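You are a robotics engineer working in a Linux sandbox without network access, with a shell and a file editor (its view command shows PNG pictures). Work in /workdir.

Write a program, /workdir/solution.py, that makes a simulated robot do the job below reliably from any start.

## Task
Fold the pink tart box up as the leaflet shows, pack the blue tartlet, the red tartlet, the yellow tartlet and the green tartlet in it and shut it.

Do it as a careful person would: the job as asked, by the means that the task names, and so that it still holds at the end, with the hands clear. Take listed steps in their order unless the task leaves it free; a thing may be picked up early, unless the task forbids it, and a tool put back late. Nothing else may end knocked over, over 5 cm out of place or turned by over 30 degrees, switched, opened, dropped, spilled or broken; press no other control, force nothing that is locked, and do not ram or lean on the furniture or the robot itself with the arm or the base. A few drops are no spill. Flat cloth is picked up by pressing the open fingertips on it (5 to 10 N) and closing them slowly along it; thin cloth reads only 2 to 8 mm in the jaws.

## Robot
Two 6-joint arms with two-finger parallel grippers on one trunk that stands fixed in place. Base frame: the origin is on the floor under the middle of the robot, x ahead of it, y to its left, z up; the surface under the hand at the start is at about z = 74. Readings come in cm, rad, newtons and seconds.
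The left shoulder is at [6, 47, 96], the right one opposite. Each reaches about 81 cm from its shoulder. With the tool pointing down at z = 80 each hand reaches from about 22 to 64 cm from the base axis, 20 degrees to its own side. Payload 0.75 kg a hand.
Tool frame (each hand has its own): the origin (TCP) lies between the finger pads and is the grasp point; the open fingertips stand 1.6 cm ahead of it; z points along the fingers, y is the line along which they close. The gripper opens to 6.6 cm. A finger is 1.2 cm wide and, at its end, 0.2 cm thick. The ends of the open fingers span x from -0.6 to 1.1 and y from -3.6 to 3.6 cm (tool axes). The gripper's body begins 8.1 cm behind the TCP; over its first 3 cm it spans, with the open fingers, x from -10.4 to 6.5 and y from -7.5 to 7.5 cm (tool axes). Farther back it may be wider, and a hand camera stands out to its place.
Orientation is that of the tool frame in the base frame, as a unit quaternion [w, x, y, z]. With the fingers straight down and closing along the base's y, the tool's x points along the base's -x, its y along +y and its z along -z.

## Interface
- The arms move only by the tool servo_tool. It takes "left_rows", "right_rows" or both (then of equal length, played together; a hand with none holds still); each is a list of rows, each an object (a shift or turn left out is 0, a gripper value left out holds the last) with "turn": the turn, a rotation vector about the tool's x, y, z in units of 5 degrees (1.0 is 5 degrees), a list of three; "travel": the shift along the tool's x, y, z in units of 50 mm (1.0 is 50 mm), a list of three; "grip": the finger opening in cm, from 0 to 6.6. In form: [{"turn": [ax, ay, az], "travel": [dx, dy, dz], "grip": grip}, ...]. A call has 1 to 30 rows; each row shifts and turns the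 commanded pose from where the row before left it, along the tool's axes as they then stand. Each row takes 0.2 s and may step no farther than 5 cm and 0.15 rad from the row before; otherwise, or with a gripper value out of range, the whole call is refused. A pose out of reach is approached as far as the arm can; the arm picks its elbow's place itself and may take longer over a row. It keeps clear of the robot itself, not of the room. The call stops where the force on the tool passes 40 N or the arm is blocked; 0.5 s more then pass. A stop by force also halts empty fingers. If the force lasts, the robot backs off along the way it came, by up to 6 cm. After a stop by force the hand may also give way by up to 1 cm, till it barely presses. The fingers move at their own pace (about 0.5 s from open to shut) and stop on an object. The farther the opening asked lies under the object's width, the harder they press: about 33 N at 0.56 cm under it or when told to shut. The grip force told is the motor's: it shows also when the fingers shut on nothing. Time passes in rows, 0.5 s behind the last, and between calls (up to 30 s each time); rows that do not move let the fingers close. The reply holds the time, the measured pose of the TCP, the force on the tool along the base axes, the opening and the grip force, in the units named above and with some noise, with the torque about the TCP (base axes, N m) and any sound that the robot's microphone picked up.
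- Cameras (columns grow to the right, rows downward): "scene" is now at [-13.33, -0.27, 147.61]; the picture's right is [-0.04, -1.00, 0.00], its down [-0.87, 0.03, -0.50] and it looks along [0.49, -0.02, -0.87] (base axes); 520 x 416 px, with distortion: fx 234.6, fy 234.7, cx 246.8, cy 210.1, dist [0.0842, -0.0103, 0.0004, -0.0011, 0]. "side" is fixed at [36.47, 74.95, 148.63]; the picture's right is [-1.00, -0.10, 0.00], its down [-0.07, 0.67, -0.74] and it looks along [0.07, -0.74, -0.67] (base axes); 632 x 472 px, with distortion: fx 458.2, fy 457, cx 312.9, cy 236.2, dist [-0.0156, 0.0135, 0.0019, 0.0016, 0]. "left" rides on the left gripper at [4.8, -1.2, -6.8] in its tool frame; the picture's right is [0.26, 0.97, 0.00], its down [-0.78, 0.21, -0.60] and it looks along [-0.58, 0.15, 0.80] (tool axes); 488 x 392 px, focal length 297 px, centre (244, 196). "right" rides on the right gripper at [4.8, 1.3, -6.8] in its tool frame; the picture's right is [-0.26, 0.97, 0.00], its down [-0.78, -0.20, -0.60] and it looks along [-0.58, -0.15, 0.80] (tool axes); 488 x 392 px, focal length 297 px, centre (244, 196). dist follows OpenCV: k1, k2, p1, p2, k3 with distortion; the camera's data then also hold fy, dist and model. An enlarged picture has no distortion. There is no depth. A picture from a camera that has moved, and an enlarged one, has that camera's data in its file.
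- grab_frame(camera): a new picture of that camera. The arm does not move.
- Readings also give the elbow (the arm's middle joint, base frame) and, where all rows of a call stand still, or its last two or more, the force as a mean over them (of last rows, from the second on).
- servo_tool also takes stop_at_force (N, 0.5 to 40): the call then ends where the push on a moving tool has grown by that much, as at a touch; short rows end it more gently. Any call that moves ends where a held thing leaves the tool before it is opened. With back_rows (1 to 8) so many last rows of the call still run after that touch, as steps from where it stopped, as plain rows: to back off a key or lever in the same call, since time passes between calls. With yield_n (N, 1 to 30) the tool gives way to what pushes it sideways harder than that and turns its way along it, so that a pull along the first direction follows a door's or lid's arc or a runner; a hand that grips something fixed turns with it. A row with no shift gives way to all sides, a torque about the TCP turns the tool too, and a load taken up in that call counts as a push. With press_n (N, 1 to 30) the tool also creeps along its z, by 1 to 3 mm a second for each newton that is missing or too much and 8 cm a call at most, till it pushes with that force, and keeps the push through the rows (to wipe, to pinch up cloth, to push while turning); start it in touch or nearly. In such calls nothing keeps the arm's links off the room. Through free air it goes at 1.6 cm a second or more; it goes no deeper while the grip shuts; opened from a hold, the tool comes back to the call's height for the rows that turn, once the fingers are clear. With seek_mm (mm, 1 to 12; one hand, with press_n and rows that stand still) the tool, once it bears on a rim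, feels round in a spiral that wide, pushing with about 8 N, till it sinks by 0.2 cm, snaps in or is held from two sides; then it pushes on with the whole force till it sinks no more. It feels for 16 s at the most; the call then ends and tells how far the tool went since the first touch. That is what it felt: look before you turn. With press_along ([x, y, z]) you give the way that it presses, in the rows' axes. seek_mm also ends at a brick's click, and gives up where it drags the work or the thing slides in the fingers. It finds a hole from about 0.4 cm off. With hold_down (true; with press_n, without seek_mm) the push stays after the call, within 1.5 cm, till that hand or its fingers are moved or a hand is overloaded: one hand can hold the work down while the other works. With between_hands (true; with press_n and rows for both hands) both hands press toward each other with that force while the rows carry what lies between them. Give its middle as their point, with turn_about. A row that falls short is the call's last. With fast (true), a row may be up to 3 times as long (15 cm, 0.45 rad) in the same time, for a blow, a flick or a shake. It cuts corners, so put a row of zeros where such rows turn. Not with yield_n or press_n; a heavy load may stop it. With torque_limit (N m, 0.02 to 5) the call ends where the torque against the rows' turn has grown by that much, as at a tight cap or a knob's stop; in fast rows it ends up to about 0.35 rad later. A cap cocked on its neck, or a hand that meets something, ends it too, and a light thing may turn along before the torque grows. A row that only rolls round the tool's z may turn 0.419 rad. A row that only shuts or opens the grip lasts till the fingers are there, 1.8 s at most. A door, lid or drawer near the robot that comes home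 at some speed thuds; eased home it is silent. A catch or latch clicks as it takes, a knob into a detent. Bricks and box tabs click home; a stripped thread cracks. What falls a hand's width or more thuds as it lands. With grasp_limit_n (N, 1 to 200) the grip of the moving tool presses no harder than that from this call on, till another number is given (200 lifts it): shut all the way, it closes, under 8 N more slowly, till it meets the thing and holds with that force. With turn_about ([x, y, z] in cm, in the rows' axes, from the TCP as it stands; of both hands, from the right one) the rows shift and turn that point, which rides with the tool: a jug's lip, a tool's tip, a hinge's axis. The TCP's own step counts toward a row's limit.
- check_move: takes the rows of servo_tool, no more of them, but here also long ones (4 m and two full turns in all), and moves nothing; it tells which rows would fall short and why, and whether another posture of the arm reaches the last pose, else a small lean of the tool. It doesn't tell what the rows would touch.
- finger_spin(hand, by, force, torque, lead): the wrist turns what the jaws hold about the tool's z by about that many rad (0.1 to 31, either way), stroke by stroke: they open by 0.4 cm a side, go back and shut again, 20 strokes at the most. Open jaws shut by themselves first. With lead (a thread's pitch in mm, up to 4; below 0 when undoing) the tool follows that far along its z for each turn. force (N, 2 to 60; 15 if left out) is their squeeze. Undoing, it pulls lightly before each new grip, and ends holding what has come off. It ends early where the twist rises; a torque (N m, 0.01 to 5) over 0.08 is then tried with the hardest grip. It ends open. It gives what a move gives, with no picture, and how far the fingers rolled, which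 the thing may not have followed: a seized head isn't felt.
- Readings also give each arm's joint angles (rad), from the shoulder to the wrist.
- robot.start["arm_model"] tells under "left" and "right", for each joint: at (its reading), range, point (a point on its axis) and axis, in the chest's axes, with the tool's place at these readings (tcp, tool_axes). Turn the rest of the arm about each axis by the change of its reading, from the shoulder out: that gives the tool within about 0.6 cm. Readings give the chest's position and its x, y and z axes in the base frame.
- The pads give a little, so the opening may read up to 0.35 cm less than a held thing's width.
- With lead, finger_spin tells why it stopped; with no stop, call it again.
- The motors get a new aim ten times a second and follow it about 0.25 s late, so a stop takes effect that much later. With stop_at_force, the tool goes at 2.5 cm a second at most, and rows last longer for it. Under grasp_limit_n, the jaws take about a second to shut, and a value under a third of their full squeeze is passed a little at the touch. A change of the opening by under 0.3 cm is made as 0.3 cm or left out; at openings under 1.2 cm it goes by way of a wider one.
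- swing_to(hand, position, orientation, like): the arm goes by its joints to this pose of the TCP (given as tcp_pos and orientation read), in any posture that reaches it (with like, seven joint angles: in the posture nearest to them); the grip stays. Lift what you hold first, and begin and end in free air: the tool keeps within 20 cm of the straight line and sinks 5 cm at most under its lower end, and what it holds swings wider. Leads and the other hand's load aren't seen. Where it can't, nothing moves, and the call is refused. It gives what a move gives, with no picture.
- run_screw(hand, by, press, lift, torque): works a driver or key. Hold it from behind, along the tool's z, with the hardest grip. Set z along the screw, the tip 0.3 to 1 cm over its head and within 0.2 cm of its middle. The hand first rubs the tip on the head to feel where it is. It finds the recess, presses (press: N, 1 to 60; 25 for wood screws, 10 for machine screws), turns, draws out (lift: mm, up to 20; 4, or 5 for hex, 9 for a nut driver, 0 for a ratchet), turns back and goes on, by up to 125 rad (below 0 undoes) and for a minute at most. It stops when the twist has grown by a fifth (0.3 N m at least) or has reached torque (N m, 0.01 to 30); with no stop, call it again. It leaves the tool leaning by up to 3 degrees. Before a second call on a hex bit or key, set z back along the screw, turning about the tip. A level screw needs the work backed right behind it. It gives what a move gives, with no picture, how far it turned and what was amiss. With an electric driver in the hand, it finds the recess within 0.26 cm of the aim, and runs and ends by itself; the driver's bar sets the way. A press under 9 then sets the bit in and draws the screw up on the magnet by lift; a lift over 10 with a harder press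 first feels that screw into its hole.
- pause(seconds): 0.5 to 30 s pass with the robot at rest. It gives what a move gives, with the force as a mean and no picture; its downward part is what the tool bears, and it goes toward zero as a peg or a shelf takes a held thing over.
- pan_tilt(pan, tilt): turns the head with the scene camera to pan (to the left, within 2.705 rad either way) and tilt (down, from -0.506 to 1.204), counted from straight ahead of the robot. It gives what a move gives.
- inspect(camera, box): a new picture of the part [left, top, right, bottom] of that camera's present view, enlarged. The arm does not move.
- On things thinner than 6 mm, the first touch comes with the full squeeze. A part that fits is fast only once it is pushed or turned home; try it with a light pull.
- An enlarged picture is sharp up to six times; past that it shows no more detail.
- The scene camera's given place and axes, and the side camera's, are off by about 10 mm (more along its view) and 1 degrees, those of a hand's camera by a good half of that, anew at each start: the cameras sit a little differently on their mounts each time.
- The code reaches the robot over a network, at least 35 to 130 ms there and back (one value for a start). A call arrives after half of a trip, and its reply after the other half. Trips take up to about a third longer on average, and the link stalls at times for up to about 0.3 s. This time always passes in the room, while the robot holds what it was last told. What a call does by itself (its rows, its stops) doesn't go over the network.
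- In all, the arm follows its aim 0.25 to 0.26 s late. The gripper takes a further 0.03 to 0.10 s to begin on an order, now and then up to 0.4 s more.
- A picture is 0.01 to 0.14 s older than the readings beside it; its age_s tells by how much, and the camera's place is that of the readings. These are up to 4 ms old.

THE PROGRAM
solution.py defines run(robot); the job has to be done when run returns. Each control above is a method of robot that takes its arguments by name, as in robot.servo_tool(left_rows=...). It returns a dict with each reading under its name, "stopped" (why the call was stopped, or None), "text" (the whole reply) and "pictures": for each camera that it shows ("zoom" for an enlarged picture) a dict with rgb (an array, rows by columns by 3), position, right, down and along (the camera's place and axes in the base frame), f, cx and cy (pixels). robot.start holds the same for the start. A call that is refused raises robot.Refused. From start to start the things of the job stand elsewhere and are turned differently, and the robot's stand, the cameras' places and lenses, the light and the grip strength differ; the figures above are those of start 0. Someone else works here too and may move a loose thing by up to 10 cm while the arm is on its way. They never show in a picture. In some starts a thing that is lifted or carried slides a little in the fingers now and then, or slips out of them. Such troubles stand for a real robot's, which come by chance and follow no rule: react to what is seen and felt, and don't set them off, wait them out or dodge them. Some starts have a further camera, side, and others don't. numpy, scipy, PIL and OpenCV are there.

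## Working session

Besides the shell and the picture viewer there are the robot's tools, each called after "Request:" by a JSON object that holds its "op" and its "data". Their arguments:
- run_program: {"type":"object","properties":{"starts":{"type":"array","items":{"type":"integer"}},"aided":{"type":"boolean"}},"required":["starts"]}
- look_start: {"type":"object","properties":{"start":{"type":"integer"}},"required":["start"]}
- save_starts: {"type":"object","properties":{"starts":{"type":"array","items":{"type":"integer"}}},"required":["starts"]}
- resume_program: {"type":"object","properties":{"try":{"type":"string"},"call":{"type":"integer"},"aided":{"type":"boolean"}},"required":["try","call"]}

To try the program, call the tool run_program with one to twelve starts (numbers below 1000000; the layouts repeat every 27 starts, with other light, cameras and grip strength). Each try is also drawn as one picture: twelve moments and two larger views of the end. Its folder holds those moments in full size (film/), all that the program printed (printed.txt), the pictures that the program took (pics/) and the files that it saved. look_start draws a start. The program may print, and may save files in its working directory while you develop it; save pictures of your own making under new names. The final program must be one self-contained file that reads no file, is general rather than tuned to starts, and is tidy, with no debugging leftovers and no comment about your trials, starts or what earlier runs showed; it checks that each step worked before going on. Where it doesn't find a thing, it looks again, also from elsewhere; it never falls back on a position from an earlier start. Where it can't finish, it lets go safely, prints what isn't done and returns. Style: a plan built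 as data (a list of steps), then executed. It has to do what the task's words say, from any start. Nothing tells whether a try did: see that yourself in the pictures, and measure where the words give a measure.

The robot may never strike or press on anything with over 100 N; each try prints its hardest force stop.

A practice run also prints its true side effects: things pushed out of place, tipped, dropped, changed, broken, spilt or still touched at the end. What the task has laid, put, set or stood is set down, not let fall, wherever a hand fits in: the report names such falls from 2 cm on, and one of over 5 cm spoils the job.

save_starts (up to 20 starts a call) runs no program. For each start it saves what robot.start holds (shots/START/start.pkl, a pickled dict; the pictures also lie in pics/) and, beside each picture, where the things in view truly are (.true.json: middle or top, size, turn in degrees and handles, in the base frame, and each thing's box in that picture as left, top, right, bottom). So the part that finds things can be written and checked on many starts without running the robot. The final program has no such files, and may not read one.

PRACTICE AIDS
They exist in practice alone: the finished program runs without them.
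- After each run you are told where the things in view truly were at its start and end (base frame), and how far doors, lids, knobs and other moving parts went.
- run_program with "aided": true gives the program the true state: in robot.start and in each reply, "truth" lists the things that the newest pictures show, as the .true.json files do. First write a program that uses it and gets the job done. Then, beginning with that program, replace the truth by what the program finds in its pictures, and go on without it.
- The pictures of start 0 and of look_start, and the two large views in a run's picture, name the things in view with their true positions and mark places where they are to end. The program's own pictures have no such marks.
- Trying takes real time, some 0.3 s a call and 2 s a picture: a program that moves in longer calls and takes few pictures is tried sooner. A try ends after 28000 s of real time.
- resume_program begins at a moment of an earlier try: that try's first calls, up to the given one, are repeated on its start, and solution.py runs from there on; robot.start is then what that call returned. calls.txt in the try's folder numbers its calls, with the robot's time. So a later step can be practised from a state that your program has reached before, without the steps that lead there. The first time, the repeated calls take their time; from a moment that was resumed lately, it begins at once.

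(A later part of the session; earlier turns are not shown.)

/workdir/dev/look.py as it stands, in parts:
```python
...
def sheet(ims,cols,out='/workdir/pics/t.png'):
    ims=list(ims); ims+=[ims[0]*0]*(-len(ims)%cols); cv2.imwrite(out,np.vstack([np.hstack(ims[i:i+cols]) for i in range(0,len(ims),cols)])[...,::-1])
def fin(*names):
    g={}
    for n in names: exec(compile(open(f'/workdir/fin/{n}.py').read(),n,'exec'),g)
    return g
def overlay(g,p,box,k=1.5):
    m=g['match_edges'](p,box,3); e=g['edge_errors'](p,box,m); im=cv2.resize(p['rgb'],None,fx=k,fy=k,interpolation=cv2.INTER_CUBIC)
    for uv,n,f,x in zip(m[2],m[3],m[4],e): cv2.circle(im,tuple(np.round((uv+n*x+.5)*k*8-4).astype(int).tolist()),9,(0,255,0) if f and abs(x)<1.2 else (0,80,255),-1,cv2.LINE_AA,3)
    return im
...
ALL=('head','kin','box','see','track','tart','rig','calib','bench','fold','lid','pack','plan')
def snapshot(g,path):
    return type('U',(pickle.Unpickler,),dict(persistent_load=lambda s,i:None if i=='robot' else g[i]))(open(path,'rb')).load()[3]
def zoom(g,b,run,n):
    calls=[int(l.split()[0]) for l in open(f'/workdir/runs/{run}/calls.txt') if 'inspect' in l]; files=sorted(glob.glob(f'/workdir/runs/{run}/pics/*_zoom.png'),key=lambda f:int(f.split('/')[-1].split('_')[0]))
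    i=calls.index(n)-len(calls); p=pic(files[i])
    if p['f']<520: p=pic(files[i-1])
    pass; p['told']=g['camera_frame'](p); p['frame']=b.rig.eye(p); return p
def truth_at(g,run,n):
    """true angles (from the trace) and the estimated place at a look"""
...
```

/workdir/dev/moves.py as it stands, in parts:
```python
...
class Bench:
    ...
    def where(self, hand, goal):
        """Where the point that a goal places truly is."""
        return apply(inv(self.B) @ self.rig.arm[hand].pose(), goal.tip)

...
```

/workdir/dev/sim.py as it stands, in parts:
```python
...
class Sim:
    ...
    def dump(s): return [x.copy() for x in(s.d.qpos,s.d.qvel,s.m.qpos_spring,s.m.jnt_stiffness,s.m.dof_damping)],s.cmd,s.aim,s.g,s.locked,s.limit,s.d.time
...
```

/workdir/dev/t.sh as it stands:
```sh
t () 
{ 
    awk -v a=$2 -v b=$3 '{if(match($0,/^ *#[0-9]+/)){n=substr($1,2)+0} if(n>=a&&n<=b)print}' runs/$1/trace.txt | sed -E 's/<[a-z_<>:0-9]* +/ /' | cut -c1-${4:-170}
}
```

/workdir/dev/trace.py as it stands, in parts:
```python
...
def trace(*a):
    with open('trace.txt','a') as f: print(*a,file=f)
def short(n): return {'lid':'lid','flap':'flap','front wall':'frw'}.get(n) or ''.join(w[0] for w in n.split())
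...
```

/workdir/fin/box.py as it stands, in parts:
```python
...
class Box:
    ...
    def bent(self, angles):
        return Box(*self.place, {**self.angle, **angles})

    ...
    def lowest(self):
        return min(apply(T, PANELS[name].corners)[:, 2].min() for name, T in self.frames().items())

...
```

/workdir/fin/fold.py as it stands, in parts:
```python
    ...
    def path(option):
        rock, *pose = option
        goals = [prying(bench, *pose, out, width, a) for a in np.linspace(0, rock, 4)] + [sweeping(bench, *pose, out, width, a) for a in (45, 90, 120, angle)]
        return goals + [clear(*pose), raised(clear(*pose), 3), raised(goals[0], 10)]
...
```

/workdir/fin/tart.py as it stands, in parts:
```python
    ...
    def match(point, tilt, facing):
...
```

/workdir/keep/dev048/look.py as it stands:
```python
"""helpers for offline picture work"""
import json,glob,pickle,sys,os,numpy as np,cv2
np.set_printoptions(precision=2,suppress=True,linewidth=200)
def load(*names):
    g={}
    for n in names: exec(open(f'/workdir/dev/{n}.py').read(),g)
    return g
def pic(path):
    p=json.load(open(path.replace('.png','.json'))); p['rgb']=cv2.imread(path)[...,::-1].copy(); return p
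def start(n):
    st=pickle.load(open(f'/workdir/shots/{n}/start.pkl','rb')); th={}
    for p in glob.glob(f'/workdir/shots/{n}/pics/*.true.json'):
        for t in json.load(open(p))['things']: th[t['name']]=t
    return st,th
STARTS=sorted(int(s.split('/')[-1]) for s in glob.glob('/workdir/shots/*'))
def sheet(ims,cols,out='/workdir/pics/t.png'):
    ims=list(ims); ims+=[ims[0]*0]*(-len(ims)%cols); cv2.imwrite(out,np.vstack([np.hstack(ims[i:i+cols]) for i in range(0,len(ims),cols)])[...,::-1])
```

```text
truly, parts that move: pink tart box front wall turns from 90 (shut) to 0 (open) degrees: -0 at the start, -0.2 to 90.5 on the way, 89.5 at the end; pink tart box wall top turns from 90 (shut) to 0 (open) degrees: -0 at the start, -2 to 84.6 on the way, 83.7 at the end; pink tart box inner wall turns from 90 (shut) to 0 (open) degrees: -0 at the start, -0 to 135.6 on the way, 95.5 at the end; pink tart box left front ear turns from 90 (shut) to 0 (open) degrees: -0 at the start, -70.7 to 154.9 on the way, 89.6 at the end; pink tart box right front ear turns from 90 (shut) to 0 (open) degrees: -0 at the start, -56.9 to 154.8 on the way, 89.6 at the end; pink tart box left side turns from 90 (shut) to 0 (open) degrees: -0 at the start, -0 to 158.7 on the way, 89.9 at the end; pink tart box right side turns from 90 (shut) to 0 (open) degrees: -0 at the start, -0 to 154.4 on the way, 89.9 at the end; pink tart box back wall turns from 90 (shut) to 0 (open) degrees: -0 at the start, -0.4 to 0.4 on the way, 0 at the end

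start 28: the program ran to its end; ended at 1160 s after 584 calls; force stops 0; side effects: none; picture: runs/058_start28/film.png
truly, at the start (base frame, cm): pink tart box middle [40.1, -1.3, 74.1], turned -14.0 degrees; blue tartlet middle [33.8, 50.8, 75.4], turned -109.0 degrees; pink tart box inside top [40.1, -1.1, 74.3], turned -14.0 degrees; red tartlet middle [49.9, 40.7, 75.4], turned -149.0 degrees; yellow tartlet middle [58.0, -27.2, 75.4], turned -144.0 degrees; green tartlet middle [35.5, -32.6, 75.4], turned -6.0 degrees; pink tart box front wall middle [37.4, -12.0, 74.1], turned to -0.0 degrees (shut 90.0, open 0.0); pink tart box wall top middle [36.7, -15.1, 74.1], turned to -0.0 degrees (shut 90.0, open 0.0); pink tart box left front ear middle [26.8, -9.1, 74.1], turned to -0.0 degrees (shut 90.0, open 0.0); pink tart box inner wall middle [35.9, -18.2, 74.1], turned to -0.0 degrees (shut 90.0, open 0.0); pink tart box left side middle [29.4, 1.3, 74.1], turned to -0.0 degrees (shut 90.0, open 0.0); pink tart box right front ear middle [48.2, -14.4, 74.1], turned to -0.0 degrees (shut 90.0, open 0.0); pink tart box right side middle [50.8, -4.0, 74.1], turned to -0.0 degrees (shut 90.0, open 0.0); pink tart box back wall middle [42.7, 9.4, 74.1], turned to -0.0 degrees (shut 90.0, open 0.0); pink tart box left back ear middle [32.0, 11.8, 74.1], turned to 0.0 degrees (shut 90.0, open 0.0); pink tart box left lid wing middle [35.7, 22.3, 74.1], turned to 0.0 degrees (shut 90.0, open 0.0)
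truly, at the end (base frame, cm): pink tart box middle [40.5, -3.4, 74.1], turned 2.0 degrees; blue tartlet middle [44.2, -4.7, 75.7], turned 140.0 degrees; pink tart box inside top [40.5, -3.2, 74.3], turned 2.0 degrees; red tartlet middle [37.8, -5.7, 75.7], turned -168.0 degrees; yellow tartlet middle [37.4, 0.7, 75.7], turned -36.0 degrees; green tartlet middle [43.7, 1.4, 75.7], turned -18.0 degrees; pink tart box wall top middle [40.8, -11.2, 79.8], turned to 92.7 degrees (shut 90.0, open 0.0); pink tart box left front ear middle [35.6, -11.4, 77.0], turned to 89.6 degrees (shut 90.0, open 0.0); pink tart box front wall middle [40.9, -11.6, 77.0], turned to 89.5 degrees (shut 90.0, open 0.0); pink tart box inner wall middle [40.8, -10.8, 77.0], turned to 86.6 degrees (shut 90.0, open 0.0); pink tart box lid flap middle [40.8, -10.4, 76.8], turned to 85.3 degrees (shut 90.0, open 0.0); pink tart box left side middle [32.4, -3.7, 77.0], turned to 90.1 degrees (shut 90.0, open 0.0); pink tart box left lid wing middle [32.8, -3.2, 77.3], turned to 90.8 degrees (shut 90.0, open 0.0); pink tart box left back ear middle [35.0, 4.2, 77.0], turned to 90.0 degrees (shut 90.0, open 0.0); pink tart box lid middle [40.5, -2.7, 79.5], turned to 94.5 degrees (shut 90.0, open 0.0); pink tart box back wall middle [40.2, 4.9, 77.0], turned to 88.0 degrees (shut 90.0, open 0.0)
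truly, parts that move: pink tart box front wall turns from 90 (shut) to 0 (open) degrees: -0 at the start, -0.2 to 90.5 on the way, 89.5 at the end; pink tart box wall top turns from 90 (shut) to 0 (open) degrees: -0 at the start, -2.7 to 94.1 on the way, 92.7 at the end; pink tart box left front ear turns from 90 (shut) to 0 (open) degrees: -0 at the start, -68.2 to 155.1 on the way, 89.6 at the end; pink tart box inner wall turns from 90 (shut) to 0 (open) degrees: -0 at the start, -0 to 137.9 on the way, 86.6 at the end; pink tart box left side turns from 90 (shut) to 0 (open) degrees: -0 at the start, -0 to 158 on the way, 90.1 at the end; pink tart box right front ear turns from 90 (shut) to 0 (open) degrees: -0 at the start, -69.2 to 154.5 on the way, 89.6 at the end; pink tart box right side turns from 90 (shut) to 0 (open) degrees: -0 at the start, -0 to 158.3 on the way, 90.2 at the end; pink tart box back wall turns from 90 (shut) to 0 (open) degrees: -0 at the start, -0.4 to 90.5 on the way, 88 at the end

start 39: the program ran to its end; ended at 1086 s after 576 calls; force stops 0; side effects: none; picture: runs/058_start39/film.png
truly, at the start (base frame, cm): pink tart box middle [38.2, -4.5, 74.1], turned -29.0 degrees; blue tartlet middle [52.0, 34.9, 75.4], turned 134.0 degrees; pink tart box inside top [38.2, -4.3, 74.3], turned -29.0 degrees; red tartlet middle [39.0, 41.4, 75.4], turned 83.0 degrees; yellow tartlet middle [47.5, -36.9, 75.4], turned 42.0 degrees; green tartlet middle [37.8, -32.9, 75.4], turned 172.0 degrees; pink tart box left back ear middle [33.8, 10.3, 74.1], turned to 0.0 degrees (shut 90.0, open 0.0); pink tart box left lid wing middle [40.2, 19.5, 74.1], turned to 0.0 degrees (shut 90.0, open 0.0); pink tart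 box left side middle [28.5, 0.9, 74.1], turned to -0.0 degrees (shut 90.0, open 0.0); pink tart box back wall middle [43.5, 5.2, 74.1], turned to -0.0 degrees (shut 90.0, open 0.0); pink tart box lid middle [48.7, 14.3, 74.1], turned to 0.0 degrees (shut 90.0, open 0.0); pink tart box front wall middle [32.8, -14.1, 74.1], turned to -0.0 degrees (shut 90.0, open 0.0); pink tart box wall top middle [31.2, -16.9, 74.1], turned to -0.0 degrees (shut 90.0, open 0.0); pink tart box inner wall middle [29.7, -19.6, 74.1], turned to -0.0 degrees (shut 90.0, open 0.0); pink tart box left front ear middle [23.3, -8.5, 74.1], turned to -0.0 degrees (shut 90.0, open 0.0); pink tart box right front ear middle [42.5, -19.2, 74.1], turned to -0.0 degrees (shut 90.0, open 0.0)
truly, at the end (base frame, cm): pink tart box middle [39.0, -3.5, 74.1], turned 0.0 degrees; blue tartlet middle [42.2, -5.4, 75.7], turned 85.0 degrees; pink tart box inside top [39.0, -3.3, 74.3], turned 0.0 degrees; red tartlet middle [35.7, -5.3, 75.7], turned 43.0 degrees; yellow tartlet middle [42.1, 0.9, 75.7], turned 81.0 degrees; green tartlet middle [35.8, 1.0, 75.7], turned -84.0 degrees; pink tart box wall top middle [39.1, -11.4, 79.8], turned to 92.7 degrees (shut 90.0, open 0.0); pink tart box left front ear middle [33.8, -11.4, 77.0], turned to 89.6 degrees (shut 90.0, open 0.0); pink tart box front wall middle [39.1, -11.7, 77.0], turned to 89.5 degrees (shut 90.0, open 0.0); pink tart box inner wall middle [39.1, -11.0, 77.0], turned to 86.6 degrees (shut 90.0, open 0.0); pink tart box lid flap middle [39.1, -10.5, 76.9], turned to 85.8 degrees (shut 90.0, open 0.0); pink tart box right front ear middle [44.3, -11.3, 77.0], turned to 89.6 degrees (shut 90.0, open 0.0); pink tart box left back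 ear middle [33.8, 4.3, 77.0], turned to 90.0 degrees (shut 90.0, open 0.0); pink tart box back wall middle [39.0, 4.7, 77.0], turned to 87.9 degrees (shut 90.0, open 0.0); pink tart box left side middle [30.9, -3.6, 77.0], turned to 89.7 degrees (shut 90.0, open 0.0); pink tart box lid middle [39.0, -2.8, 79.6], turned to 94.0 degrees (shut 90.0, open 0.0)
truly, parts that move: pink tart box left back ear turns from 90 (shut) to 0 (open) degrees: 0 at the start, -57.6 to 153.4 on the way, 90 at the end; pink tart box left lid wing turns from 90 (shut) to 0 (open) degrees: 0 at the start, 0 to 157.6 on the way, 89.3 at the end; pink tart box left side turns from 90 (shut) to 0 (open) degrees: -0 at the start, -0 to 154.6 on the way, 89.7 at the end; pink tart box back wall turns from 90 (shut) to 0 (open) degrees: -0 at the start, -0.4 to 90.5 on the way, 87.9 at the end; pink tart box lid turns from 90 (shut) to 0 (open) degrees: 0 at the start, -0.4 to 94 on the way, 94 at the end; pink tart box front wall turns from 90 (shut) to 0 (open) degrees: -0 at the start, -0.2 to 90.6 on the way, 89.5 at the end; pink tart box wall top turns from 90 (shut) to 0 (open) degrees: -0 at the start, -2.6 to 94.1 on the way, 92.7 at the end; pink tart box inner wall turns from 90 (shut) to 0 (open) degrees: -0 at the start, -0 to 137 on the way, 86.6 at the end

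start 47: the program ran to its end; ended at 1634 s after 845 calls; force stops 0; side effects: none; picture: runs/058_start47/film.png
truly, at the start (base frame, cm): pink tart box middle [27.7, 0.2, 74.1], turned -12.0 degrees; blue tartlet middle [43.9, 37.4, 75.4], turned -78.0 degrees; pink tart box inside top [27.7, 0.4, 74.3], turned -12.0 degrees; red tartlet middle [37.8, 45.2, 75.4], turned 79.0 degrees; yellow tartlet middle [34.5, -32.4, 75.4], turned 144.0 degrees; green tartlet middle [51.7, -22.7, 75.4], turned -15.0 degrees; pink tart box right front ear middle [36.3, -12.6, 74.1], turned to -0.0 degrees (shut 90.0, open 0.0); pink tart box front wall middle [25.4, -10.6, 74.1], turned to -0.0 degrees (shut 90.0, open 0.0); pink tart box wall top middle [24.8, -13.7, 74.1], turned to -0.0 degrees (shut 90.0, open 0.0); pink tart box lid middle [32.1, 21.3, 74.1], turned to 0.0 degrees (shut 90.0, open 0.0); pink tart box right side middle [38.5, -2.0, 74.1], turned to -0.0 degrees (shut 90.0, open 0.0); pink tart box right lid wing middle [41.9, 19.6, 74.1], turned to 0.0 degrees (shut 90.0, open 0.0); pink tart box inner wall middle [24.1, -16.8, 74.1], turned to -0.0 degrees (shut 90.0, open 0.0); pink tart box lid flap middle [34.2, 31.1, 74.1], turned to 0.0 degrees (shut 90.0, open 0.0); pink tart box back wall middle [30.0, 11.0, 74.1], turned to -0.0 degrees (shut 90.0, open 0.0); pink tart box right back ear middle [40.7, 8.5, 74.1], turned to 0.0 degrees (shut 90.0, open 0.0)
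truly, at the end (base frame, cm): pink tart box middle [38.1, -4.4, 74.1], turned 2.0 degrees; blue tartlet middle [41.4, -6.1, 75.7], turned -138.0 degrees; pink tart box inside top [38.1, -4.2, 74.3], turned 2.0 degrees; red tartlet middle [34.7, -6.1, 75.7], turned 31.0 degrees; yellow tartlet middle [41.2, -0.1, 75.7], turned 171.0 degrees; green tartlet middle [34.5, 0.0, 75.7], turned 85.0 degrees; pink tart box wall top middle [38.5, -12.2, 79.8], turned to 92.8 degrees (shut 90.0, open 0.0); pink tart box left front ear middle [33.2, -12.5, 77.0], turned to 89.6 degrees (shut 90.0, open 0.0); pink tart box front wall middle [38.5, -12.6, 77.0], turned to 89.5 degrees (shut 90.0, open 0.0); pink tart box inner wall middle [38.4, -11.9, 77.0], turned to 86.5 degrees (shut 90.0, open 0.0); pink tart box lid flap middle [38.4, -11.4, 77.0], turned to 86.1 degrees (shut 90.0, open 0.0); pink tart box right front ear middle [43.7, -12.0, 77.0], turned to 89.6 degrees (shut 90.0, open 0.0); pink tart box left side middle [30.0, -4.7, 77.0], turned to 89.8 degrees (shut 90.0, open 0.0); pink tart box lid middle [38.1, -3.7, 79.6], turned to 93.7 degrees (shut 90.0, open 0.0); pink tart box left lid wing middle [30.4, -4.3, 77.4], turned to 89.4 degrees (shut 90.0, open 0.0); pink tart box back wall middle [37.8, 3.9, 77.0], turned to 88.0 degrees (shut 90.0, open 0.0)
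truly, parts that move: pink tart box right front ear turns from 90 (shut) to 0 (open) degrees: -0 at the start, -70.1 to 155.9 on the way, 89.6 at the end; pink tart box front wall turns from 90 (shut) to 0 (open) degrees: -0 at the start, -0.2 to 90.5 on the way, 89.5 at the end; pink tart box wall top turns from 90 (shut) to 0 (open) degrees: -0 at the start, -0.2 to 94.2 on the way, 92.8 at the end; pink tart box lid turns from 90 (shut) to 0 (open) degrees: 0 at the start, -0.2 to 93.7 on the way, 93.7 at the end; pink tart box right side turns from 90 (shut) to 0 (open) degrees: -0 at the start, -0 to 158.7 on the way, 90 at the end; pink tart box right lid wing turns from 90 (shut) to 0 (open) degrees: 0 at the start, 0 to 165.5 on the way, 97.4 at the end; pink tart box inner wall turns from 90 (shut) to 0 (open) degrees: -0 at the start, -0 to 136.4 on the way, 86.5 at the end; pink tart box lid flap turns from 90 (shut) to 0 (open) degrees: 0 at the start, 0 to 122.9 on the way, 86.1 at the end
```

```bash
cd /workdir; mkdir -p keep/fin058; cp fin/* keep/fin058; for d in runs/058_*; do echo "== $d"; grep -E "FAILED|again|x[234] |REFUSED|no room|stopped|posture|Traceback|Error" $d/log.txt | cut -c1-210; done; tail -8 runs/058_start7/log.txt | cut -c1-250; python3 dev/prystat.py 058
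```

```text
== runs/058_start0
   FAILED the red tartlet is no longer where it was @ sight_tartlet:1586<w_sight:1943<ta
   again 
2 #30 t125 ets out of the way x2 40.3,-17.8,353 
== runs/058_start19
   #283 servo_tool ['stopped in row 3 (left hand): the force on the tool passed its limit at 40 N (the readings are from after the stop); the commanded pose is now the measured one']
   FAILED a move was cut short: stopped in row 3 (left hand): the force on the tool passed its limit at 40 N (the readings are from after the stop); the commanded pose is now the measured one @ raise_front:1228
   again frw=1 iw=6 fs=89 ns=90 ffe=94 fbe=91 nfe=93 nbe=95
11 #256 t605  up the front wall x2 frw=48(48) 39.6,-3.6,1 
== runs/058_start21
   #236 servo_tool ['stopped in row 15 (right hand): the held thing left the tool; the commanded pose is now the measured one']
== runs/058_start22
== runs/058_start23
   again 
3 #104 t269 y the blank square x2 40.2,-3.9,3 
   again fs=87 ns=89 ffe=95 fbe=-22 nfe=-2 nbe=-28
   again fs=87 ns=90 ffe=95 fbe=-22 nfe=-2 nbe=-28
8 #269 t591 the near front ear x3 nfe=95(93) 40.2,-3.9,1 
== runs/058_start24
== runs/058_start25
   again frw=1 iw=45 fs=88 ns=84 ffe=96 fbe=94 nfe=90 nbe=93
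11 #266 t598  up the front wall x2 frw=51(50) 39.7,-3.6,2 
   #421 servo_tool ['stopped in row 1 (left hand): the force on the tool passed its limit at 42 N (the readings are from after the stop); the commanded pose is now the measured one']
   FAILED a move was cut short: stopped in row 1 (left hand): the force on the tool passed its limit at 42 N (the readings are from after the stop); the commanded pose is now the measured one @ pry:1114<crease:
   again frw=90 wt=83 iw=95 fs=91 ns=91 ffe=96 fbe=95 nfe=93 nbe=91 fw=99 nw=-2
14 #390 t911 ease the near wing x2 nw=95(94) 39.3,-2.2,-3 
   FAILED the blue tartlet is no longer where it was @ sight_tartlet:1586<w_sight:1943<ta
   again frw=90 wt=82 iw=96 flap=61 fs=91 ns=90 ffe=96 fbe=93 nfe=93 nbe=91 fw=98 nw=95
16 #490 t1037 k the blue tartlet x2 38.8,-3.1,-3 
== runs/058_start26
== runs/058_start28
== runs/058_start39
== runs/058_start47
   again fs=91 ns=88 ffe=94 fbe=-36 nfe=-2 nbe=-18
   again fs=91 ns=88 ffe=94 fbe=-36 nfe=-2 nbe=-18
   again fs=91 ns=88 ffe=94 fbe=-36 nfe=-2 nbe=-18
8 #296 t746 the near front ear x4 nfe=95(93) 39.0,-4.2,363 
   #578 REFUSED it found no way there; nothing moved
   FAILED a move was cut short: out of reach, approached as far as the arm can: row 1 (row 1: the arm would meet the robot's body; short by 1.0 cm and 0.017 rad) @ settle:717<hover:973<pry:1111<crea
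   #581 REFUSED it found no way there; nothing moved
   #586 REFUSED it found no way there; nothing moved
   #591 REFUSED it found no way there; nothing moved
   FAILED a move was cut short: out of reach, approached as far as the arm can: row 1 (row 1: the arm would meet the robot's body; short by 0.5 cm and 0.017 rad) @ open_by:959<let_go:966<carry_out:1
   again frw=91 wt=83 iw=95 fs=92 ns=90 ffe=93 fbe=96 nfe=95 nbe=91 fw=99 nw=-1
14 #569 t1250 ease the near wing x2 nw=96(95) 38.8,-2.4,361 
== runs/058_start7
   FAILED a move was cut short: out of reach, approached as far as the arm can: row 3 (row 3: the arm would meet the robot's body; short by 1.4 cm and 0.0 rad) @ hover:971<take_tartlet:1606<carry_
   again frw=91 wt=84 iw=96 flap=60 fs=92 ns=90 ffe=93 fbe=91 nfe=93 nbe=90 fw=97 nw=94
   FAILED a move was cut short: out of reach, approached as far as the arm can: row 3 (row 3: the arm would meet the robot's body; short by 1.7 cm and 0.0 rad) @ hover:971<take_tartlet:1606<carry_
   again frw=91 wt=84 iw=96 flap=60 fs=92 ns=90 ffe=93 fbe=91 nfe=93 nbe=90 fw=97 nw=94
   FAILED a move was cut short: out of reach, approached as far as the arm can: row 3 (row 3: the arm would meet the robot's body; short by 1.8 cm and 0.0 rad) @ hover:971<take_tartlet:1606<carry_
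   again frw=91 wt=84 iw=96 flap=60 fs=92 ns=90 ffe=93 fbe=91 nfe=93 nbe=90 fw=97 nw=94
   FAILED a move was cut short: out of reach, approached as far as the arm can: row 3 (row 3: the arm would meet the robot's body; short by 1.8 cm and 0.0 rad) @ hover:971<take_tartlet:1606<carry_
19 #551 t1092  the green tartlet x4 39.3,3.2,178 a move was cut short: out of reach, approached as far as the arm can: row 3 (row 3: the arm would meet the robot's body; short by 1.8 cm and 0.0 rad)
   plan green [ 28.75 -51.  ] 0.78 right 20 60 70 [35.91  5.27] 0s
   #581 servo_tool ["right hand out of reach, approached as far as the arm can: row 3 (row 3: the arm would meet the robot's body; short by 1.8 cm and 0.0 rad)"]
   FAILED a move was cut short: out of reach, approached as far as the arm can: row 3 (row 3: the arm would meet the robot's body; short by 1.8 cm and 0.0 rad) @ hover:971<take_tartlet:1606<carry_
   again frw=91 wt=84 iw=96 flap=60 fs=92 ns=90 ffe=93 fbe=91 nfe=93 nbe=90 fw=97 nw=94
   plan green [ 28.75 -51.  ] 0.78 right 20 60 70 [35.91  5.28] 0s
   #594 servo_tool ["right hand out of reach, approached as far as the arm can: row 3 (row 3: the arm would meet the robot's body; short by 1.8 cm and 0.0 rad)"]
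   FAILED a move was cut short: out of reach, approached as far as the arm can: row 3 (row 3: the arm would meet the robot's body; short by 1.8 cm and 0.0 rad) @ hover:971<take_tartlet:1606<carry_
19 #551 t1092  the green tartlet x4 39.3,3.2,178 a move was cut short: out of reach, approached as far as the arm can: row 3 (row 3: the arm would meet the robot's body; short by 1.8 cm and 0.0 rad)
fs 12 / 13 ok widths 5.32 6.0 angles 30 37 [('(32,(0,-12,-90),([8.16,-3.5,0.14])', 8), ('(32,(0,-20,-90),([8.16,-3.5,0.14])', 3), ('(32,(0,-30,-90),([8.16,-5.,0.14])', 1)]
 X  058_start47 181 (32,(0,-30,-90 0.5,-0.1,0.3 6.59/0 6.08/4 6.02/11 3.54/6 -0.3,-1.0,-0.6
ns 12 / 12 ok widths 5.76 6.1 angles 33 36 [('(32,(0,-12,-90),([-8.16,-3.5,0.14])', 12)]
iw 13 / 13 ok widths 5.8 6.34 angles 33 41 [('(0,0,0', 13)]
fw 13 / 16 ok widths 3.83 5.92 angles 33 63 [('(32,(0,30,90),([7.7,23.5,0.14])', 12), ('(32,(0,25,90),([7.7,23.5,0.14])', 1)]
 X  058_start19 375 (32,(0,30,90), 0.3,0.1,-0.0 6.32/0 5.89/5 5.83/13 3.29/7 -0.4,0.9,-0.7
 X  058_start23 454 (32,(0,30,90), 0.3,0.2,-0.2 6.50/0 6.14/4 5.94/13 3.56/9 -0.5,1.1,-0.7
 X  058_start7 361 (32,(0,30,90), 0.2,0.0,0.0 6.22/0 6.20/4 5.98/13 3.37/0 -0.4,0.7,-0.7
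nw 12 / 16 ok widths 4.64 5.94 angles 32 41 [('(32,(0,30,90),([-7.7,23.5,0.14])', 10), ('(32,(0,25,90),([-7.7,23.5,0.14])', 1), ('(32,(0,25,90),([-7.7,25.,0.14])', 1)]
 X  058_start23 493 (32,(0,30,90), -0.4,-0.1,-0.1 6.47/0 5.74/4 4.39/1 3.40/1 -0.4,0.3,-0.8
 X  058_start25 420 (32,(0,30,90), -0.9,0.0,-0.1 6.56/1 -0.9,0.0,-0.1
 X  058_start28 351 (32,(0,30,90), -0.7,0.1,-0.1 6.23/0 5.65/4 5.62/12 3.46/1 -0.2,0.4,-0.7
 X  058_start7 400 (32,(0,30,90), -0.8,0.1,-0.1 6.38/0 5.39/3 5.36/10 3.22/0 -0.3,0.4,-0.7
flap 12 / 13 ok widths 5.29 5.68 angles 36 40 [('(32,(10,0,0),([3.,29.16,0.14])', 9), ('(32,(0,0,0),([3.,29.16,0.14])', 3)]
 X  058_start0 435 (32,(10,0,0),( 0.2,0.7,0.1 6.32/1 5.76/4 5.72/12 3.42/2 0.3,-0.5,-0.5
fs ok 12 [ 0.29 -0.21  0.09  6.59 19.58] | [ 0.46 -0.74  0.03  5.95 21.67] | [ 0.4  -0.96 -0.03  5.84 21.33] | [ 0.32 -1.41 -0.13  5.66 16.75] sd [0.13 0.17]
fs bad 1 [ 0.5  -0.1   0.3   6.59 13.  ] | [ 0.6  -0.5   0.2   6.08 14.  ] | [ 0.6  -0.7   0.2   6.02 15.  ] | [-0.3  -1.   -0.6   3.54  8.  ] sd [0. 0.]
ns ok 12 [-0.54  0.07  0.06  6.57 19.67] | [-0.38  0.05  0.    6.13 18.17] | [-0.38  0.06 -0.02  6.08 20.83] | [-0.34  0.13 -0.05  5.92 24.58] sd [0.11 0.15]
iw ok 13 [ 0.08 -0.64  0.12  6.54 24.54] | [ 0.11 -0.49  0.07  6.19 23.77] | [ 0.12 -0.46  0.06  6.16 24.38] | [ 0.15 -0.41  0.01  6.04 29.31] sd [0.09 0.09]
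fw ok 13 [ 0.15  0.18 -0.03  6.4  13.69] | [ 0.38  0.58 -0.07  5.83 16.08] | [ 0.36  0.75 -0.11  5.7  16.38] | [ 0.33  1.37 -0.19  5.12 15.31] sd [0.25 0.26]
fw bad 3 [ 0.27  0.1  -0.07  6.35 14.  ] | [ 0.33  0.53 -0.13  6.08 14.  ] | [ 0.37  0.67 -0.13  5.92 15.  ] | [-0.43  0.9  -0.7   3.41  5.67] sd [0.05 0.16]
nw ok 12 [-0.59  0.06 -0.07  6.4  24.92] | [-0.38  0.07 -0.14  5.97 19.33] | [-0.4   0.07 -0.17  5.91 19.5 ] | [-0.45  0.11 -0.25  5.5  24.17] sd [0.27 0.09]
nw bad 3 [-0.63  0.03 -0.1   6.36 20.67] | [-0.5   0.1  -0.2   5.59 15.  ] | [-0.4   0.13 -0.23  5.12 14.67] | [-0.3   0.37 -0.73  3.36  7.  ] sd [0.08 0.05]
flap ok 12 [ 0.05  0.67  0.02  6.34 23.75] | [ 0.08  0.4  -0.04  5.81 21.  ] | [ 0.08  0.36 -0.06  5.76 21.33] | [ 0.06  0.29 -0.15  5.5  25.92] sd [0.18 0.09]
flap bad 1 [ 0.2   0.7   0.1   6.32 25.  ] | [ 0.3   0.3   0.1   5.76 23.  ] | [ 0.3   0.3   0.    5.72 24.  ] | [ 0.3  -0.5  -0.5   3.42 13.  ] sd [0. 0.]
```

```bash
cd /workdir; . dev/t.sh; grep -n "^[678] #" runs/058_start23/log.txt runs/058_start47/log.txt; t 058_start47 296 335 170
```

```text
runs/058_start23/log.txt:11:6 #226 t421 d up the near side  ns=91(91) 40.1,-4.0,0 
runs/058_start23/log.txt:12:7 #253 t458  the far front ear  ffe=95(94) 40.1,-4.0,0 
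runs/058_start23/log.txt:15:8 #269 t591 the near front ear x3 nfe=95(93) 40.2,-3.9,1 
runs/058_start47/log.txt:10:6 #218 t399 d up the near side  ns=89(89) 39.9,-3.6,367 
runs/058_start47/log.txt:11:7 #247 t505  the far front ear  ffe=94(93) 34.0,-9.0,362 
runs/058_start47/log.txt:15:8 #296 t746 the near front ear x4 nfe=95(93) 39.0,-4.2,363 
#297 look 34.0,-9.0,362.3 v197/28 err 0.22,0.04,0.3   0.2s
#298 slide:1056 L 5.2,10.7,0.9 e0.6,0.5,0.3 g0.00 P14 F14 | ffe=92 box=38.6,-3.7,2 
#299 look 38.8,-3.8,362.5 v223/24 err 0.15,-0.09,0.5   0.2s
   choose (0, -24, -90) [ 1.3  3.2 10.4  8.   4.7  1.8  7.7 10.1]
#300 travel:944 R -8.9,-10.1,10.9 e0.3,-0.1,0.4 g6.59 P0 F8 | box=38.5,-3.7,2 
#301 hover:971 R -8.9,-9.9,2.0 e0.3,0.1,0.4 g6.59 P0 F3 |  
#302 tuck:1193 R -2.6,-7.6,1.7 e-0.2,-0.0,0.1 g3.00 P1 F8 | nfe=105 box=38.5,-3.7,3 
#303 tuck:1194 | box=38.4,-3.7,2 
#304 tuck:1195 R -4.6,-11.7,2.1 e0.1,0.4,0.5 g3.00 P0 F8 | nfe=59 ns=87 
#305 rise:930 R -4.8,-12.2,8.0 e-0.1,-0.1,-0.1 g3.00 P0 F5 |  
#306 travel:944 R -9.7,-12.4,8.4 e0.2,0.2,0.4 g5.27 P0 F7 |  
#307 hover:971 R -10.1,-12.5,1.7 e-0.1,0.1,0.1 g5.27 P0 F4 |  
#308 settle:717 R -9.9,-12.5,1.6 e0.0,0.2,0.0 g5.27 P0 F2 |  
#309 settle:717 R -9.8,-12.5,1.8 e0.2,0.1,0.2 g5.27 P0 F7 |  
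#310 settle:717 R -10.0,-12.6,1.6 e-0.1,0.0,-0.0 g5.27 P0 F3 | box=38.3,-3.7,2 
#311 tuck:1198 R -7.3,-4.9,1.4 e-0.1,-0.4,-0.2 g2.08 P0 F8 | nfe=154 ns=93 box=38.4,-3.6,3 
#312 tuck:1199 | nfe=155 box=38.4,-3.5,3 
#313 tuck:1201 R -7.1,-9.6,1.7 e0.0,0.1,0.1 g6.24 P0 F8 | nfe=92 ns=88 
#314 rise:930 R -7.1,-10.0,12.5 e0.1,-0.3,-0.1 g6.24 P0 F5 |  
#315 look 38.6,-3.6,363.1 v198/27 err 0.20,-0.09,0.1 nfe=-2 WRONG nfe=-2(92) 1.0s
#316 travel:944 R -8.7,-38.0,22.3 e-0.3,-0.3,-0.1 g6.24 P0 F6 | box=38.4,-3.6,3 
#317 look 38.6,-3.6,363.2 v214/29 err 0.16,-0.00,0.2 nfe=-2 WRONG nfe=-2(92) 1.0s
#318 look 38.6,-3.6,363.2 v214/30 err 0.17,-0.01,0.2 nfe=-2 WRONG nfe=-2(92) 0.9s
#319 look 38.5,-3.6,363.2 v216/27 err 0.15,-0.01,0.2 nfe=-2 WRONG nfe=-2(92) 1.0s
#320 look 38.5,-3.6,363.2 v214/30 err 0.15,-0.01,0.2  WRONG nfe=-2(92) 0.2s
   again fs=91 ns=88 ffe=94 fbe=-36 nfe=-2 nbe=-18
   choose (0, -24, -90) [ 1.4  3.2 10.4  8.   4.7  1.8  7.7 10. ]
#321 travel:944 R -9.2,-10.5,10.5 e-0.0,-0.4,-0.1 g6.53 P0 F5 |  
#322 hover:971 R -9.0,-10.2,1.9 e0.1,-0.1,0.3 g6.53 P0 F3 |  
#323 tuck:1193 R -2.7,-7.7,1.7 e-0.3,-0.1,0.0 g3.02 P1 F7 | nfe=107 box=38.3,-3.6,3 
#324 tuck:1194 | nfe=108 
#325 tuck:1195 R -4.6,-12.2,1.7 e0.2,-0.0,0.1 g3.02 P0 F8 | nfe=92 
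#326 rise:930 R -4.9,-12.6,8.0 e-0.2,-0.4,-0.1 g3.02 P0 F5 |  
#327 travel:944 R -9.9,-12.7,8.2 e0.0,-0.1,0.2 g5.29 P0 F7 |  
#328 hover:971 R -10.0,-12.6,1.7 e-0.0,0.0,0.1 g5.29 P0 F3 |  
#329 tuck:1198 R -7.1,-5.0,1.4 e0.1,-0.5,-0.3 g2.08 P0 F8 | nfe=155 ns=94 box=38.4,-3.5,3 
#330 tuck:1199 | nfe=156 
#331 tuck:1201 R -7.1,-9.7,1.6 e0.1,0.0,-0.0 g6.24 P0 F8 | nfe=93 ns=88 
#332 rise:930 R -7.2,-10.1,12.4 e-0.1,-0.4,-0.2 g6.24 P0 F4 |  
#333 look 38.5,-3.6,363.5 v200/26 err 0.12,-0.10,0.5 nfe=-2 WRONG nfe=-2(93) 0.9s
#334 travel:944 R -9.0,-37.9,22.4 e-0.4,-0.3,-0.0 g6.24 P0 F7 | box=38.3,-3.6,4 
#335 look 38.5,-3.6,363.5 v212/31 err 0.23,-0.02,-0.5 nfe=-2 WRONG nfe=-2(93) 0.9s
```

```bash
cd /workdir; grep -n "nfe=-2(" runs/058_start23/trace.txt | head -3; cat > /tmp/ear.py <<'EOF'
import sys,re; sys.path.insert(0,'dev')
from look import *
g=fin(*ALL); ims=[]
for run,n in (('058_start47',317),('058_start23',int(sys.argv[1]))):
    b=snapshot(g,f'runs/{run}/s08.pkl'); place,ang=truth_at(g,run,n); p=zoom(g,b,run,n)
    for a in (92,-2):
        box,v=g['fit_box'](p,g['Box'](*place,{**b.box.angle,'near front ear':a}),{'near front ear':6},.02,(8,3))
        print(run,a,box.angle['near front ear'],g['merit'](v),{g['list'](g['PANELS'])[i] if 0 else list(g['PANELS'])[i]:tuple(v[:,i].round().tolist()) for i in range(v.shape[1]) if v[1,i]>1 or 'near' in list(g['PANELS'])[i]})
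        ims.append(overlay(g,p,box,1.4))
    ims.append(cv2.resize((np.dstack([np.nan_to_num(g['card_map'](p),nan=.0)]*2+[np.nan_to_num(g['card_map'](p),nan=1)])*255).astype('u1'),None,fx=1.4,fy=1.4))
    print({k:round(v) for k,v in ang.items() if v},{k:round(v) for k,v in b.box.angle.items() if v})
sheet(ims,3)
EOF
python3 /tmp/ear.py $(grep "nfe=-2(" runs/058_start23/trace.txt | sed -n 2p | cut -d' ' -f1 | tr -d '#')
```

```text
279:#289 look 40.2,-4.0,0.8 v207/35 err -0.33,0.11,0.8 nfe=-2 WRONG fbe=-22(-28) nfe=-2(92) 1.0s
280:#290 look 40.2,-4.0,0.8 v209/33 err -0.32,0.10,0.8 nfe=-2 WRONG fbe=-22(-28) nfe=-2(92) 1.0s
281:#291 look 40.2,-4.0,0.8 v206/36 err -0.33,0.10,0.8 nfe=-2 WRONG fbe=-22(-28) nfe=-2(92) 1.0s
058_start47 92 94.35476471189487 187.29521727129008 {'front wall': (10.0, 10.0), 'inner wall': (23.0, 13.0), 'lid': (3.0, 1.0), 'near side': (51.0, 1.0), 'far front ear': (10.0, 2.0), 'near front ear': (7.0, 2.0), 'near back ear': (18.0, 3.0), 'near wing': (29.0, 0.0)}
058_start47 -2 -2.23992173534247 195.96600602556612 {'inner wall': (24.0, 12.0), 'far side': (18.0, 1.0), 'near side': (51.0, 1.0), 'near front ear': (10.0, 9.0), 'near back ear': (18.0, 3.0), 'near wing': (29.0, 0.0)}
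{'far side': 89, 'near side': 88, 'far front ear': 92, 'far back ear': -38, 'near front ear': 92, 'near back ear': -19} {'far side': 91, 'near side': 88, 'far front ear': 94, 'far back ear': -36, 'near front ear': -19, 'near back ear': -18}
058_start23 92 94.2195631659053 121.8938674033273 {'front wall': (10.0, 10.0), 'inner wall': (24.0, 12.0), 'back wall': (0.0, 1.0), 'near side': (27.0, 25.0), 'far front ear': (9.0, 2.0), 'near front ear': (5.0, 3.0), 'near back ear': (10.0, 11.0), 'far wing': (7.0, 5.0), 'near wing': (28.0, 0.0)}
058_start23 -2 -1.9225723672246076 132.40237149292813 {'inner wall': (24.0, 12.0), 'back wall': (0.0, 1.0), 'near side': (27.0, 25.0), 'far front ear': (9.0, 1.0), 'near front ear': (9.0, 9.0), 'near back ear': (11.0, 10.0), 'far wing': (7.0, 5.0), 'near wing': (28.0, 0.0)}
{'far side': 85, 'near side': 89, 'far front ear': 94, 'far back ear': -28, 'near front ear': 92, 'near back ear': -29} {'far side': 87, 'near side': 91, 'far front ear': 95, 'far back ear': -22, 'near front ear': -30, 'near back ear': -28}
```

View /workdir/pics/t.png

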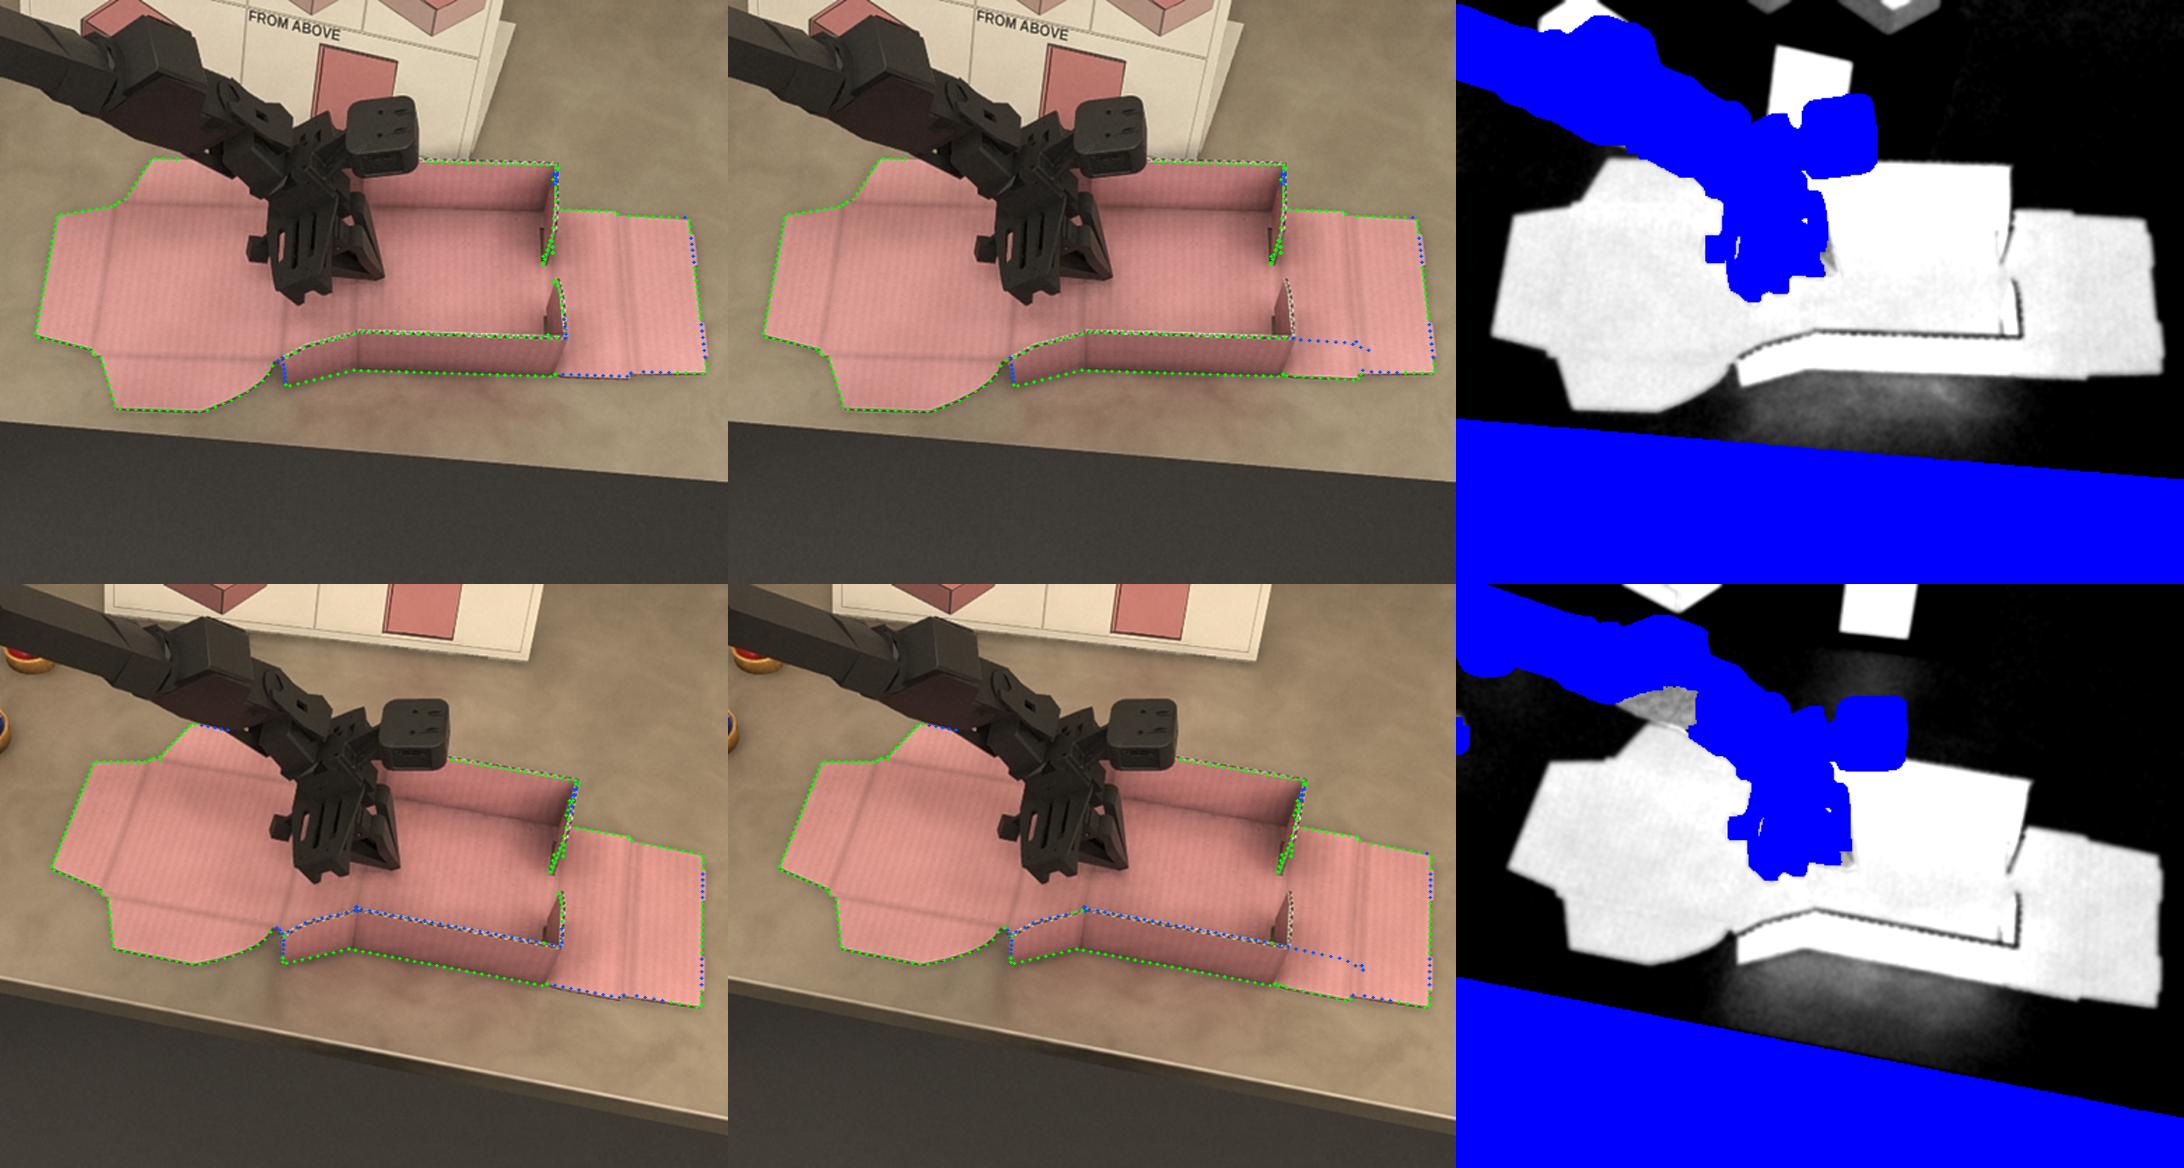

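```bash
cd /workdir; cat > dev/scanset.py <<'EOF'
"""collects, for every scanning look of traced runs, the edge errors of all hypotheses"""
import sys,re; sys.path.insert(0,'/workdir/dev')
from look import *
from multiprocessing import Pool
cv2.setNumThreads(1)
g=fin(*ALL); short={{'lid':'lid','flap':'flap','front wall':'frw'}.get(k) or ''.join(w[0] for w in k.split()):k for k in g['HINGES']}
def one(run):
    out=[]; b=snapshot(g,f'/workdir/runs/{run}/s05.pkl'); last=None
    for l in open(f'/workdir/runs/{run}/trace.txt'):
        m=re.match(r'#(\d+) look \S+ \S+ err \S+ ([^W]*)(WRONG.*)?',l)
        if not m: continue
        names=tuple(short[k] for k in re.findall(r'(\w+)=',m[2]))
        if not names or len(names)>2 or names==('lid','flap'): continue
        n=int(m[1]); place,true=truth_at(g,run,n); sig=(names,[round(true[k]/4) for k in names])
        if sig==last: continue
        last=sig; est={k:v*(abs(v)>2) for k,v in true.items()}
        for k,v in re.findall(r'(\w+)=(-?\d+)\(',m[3] or ''):
            if short[k] not in names: est[short[k]]=float(v)
        try: p=zoom(g,b,run,n)
        except Exception as e: continue
        box=g['Box'](*place,est); grid=range(-40,131,10) if len(names)==1 else range(0,121,15)
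        ears=tuple(k for k in g['HINGES'] if k.endswith('ear') and g['PANELS'][k].parent in names); H=[]
        for s in [box]+[box.bent({**dict(zip(names,a)),**dict.fromkeys(ears,back)}) for a in g['product'](grid,repeat=len(names)) for back in((-5,-22,-40) if ears else [0])]:
            if s is not box and s.lowest()<74-.7: continue
            f,v=g['fit_box'](p,s,dict.fromkeys(names+ears,6),.02,(8,3)); mm=g['match_edges'](p,f,3); e=np.where(mm[4],np.abs(g['edge_errors'](p,f,mm)),9)
            share=1/np.clip(1-g['cdist'](mm[2],mm[2])/5,0,1).sum(1); H.append((np.array([f.angle[k] for k in names]),np.bincount(np.minimum(e*5,19).astype(int),share,20)))
        out.append((run,n,names,np.array([true[k] for k in names]),H))
    return out
if __name__=='__main__':
    runs=[d.split('/')[-1] for r in sys.argv[1:] for d in sorted(glob.glob(f'/workdir/runs/{r}_*')) if os.path.exists(d+'/s05.pkl')]
    with Pool(2) as P: pickle.dump(sum(P.map(one,runs,1),[]),open('/tmp/scanset.pkl','wb'))
EOF
export OMP_NUM_THREADS=1 OPENBLAS_NUM_THREADS=1; time python3 dev/scanset.py 052 055 058
```

```text
real	7m6.077s
user	13m55.858s
sys	0m3.033s
```

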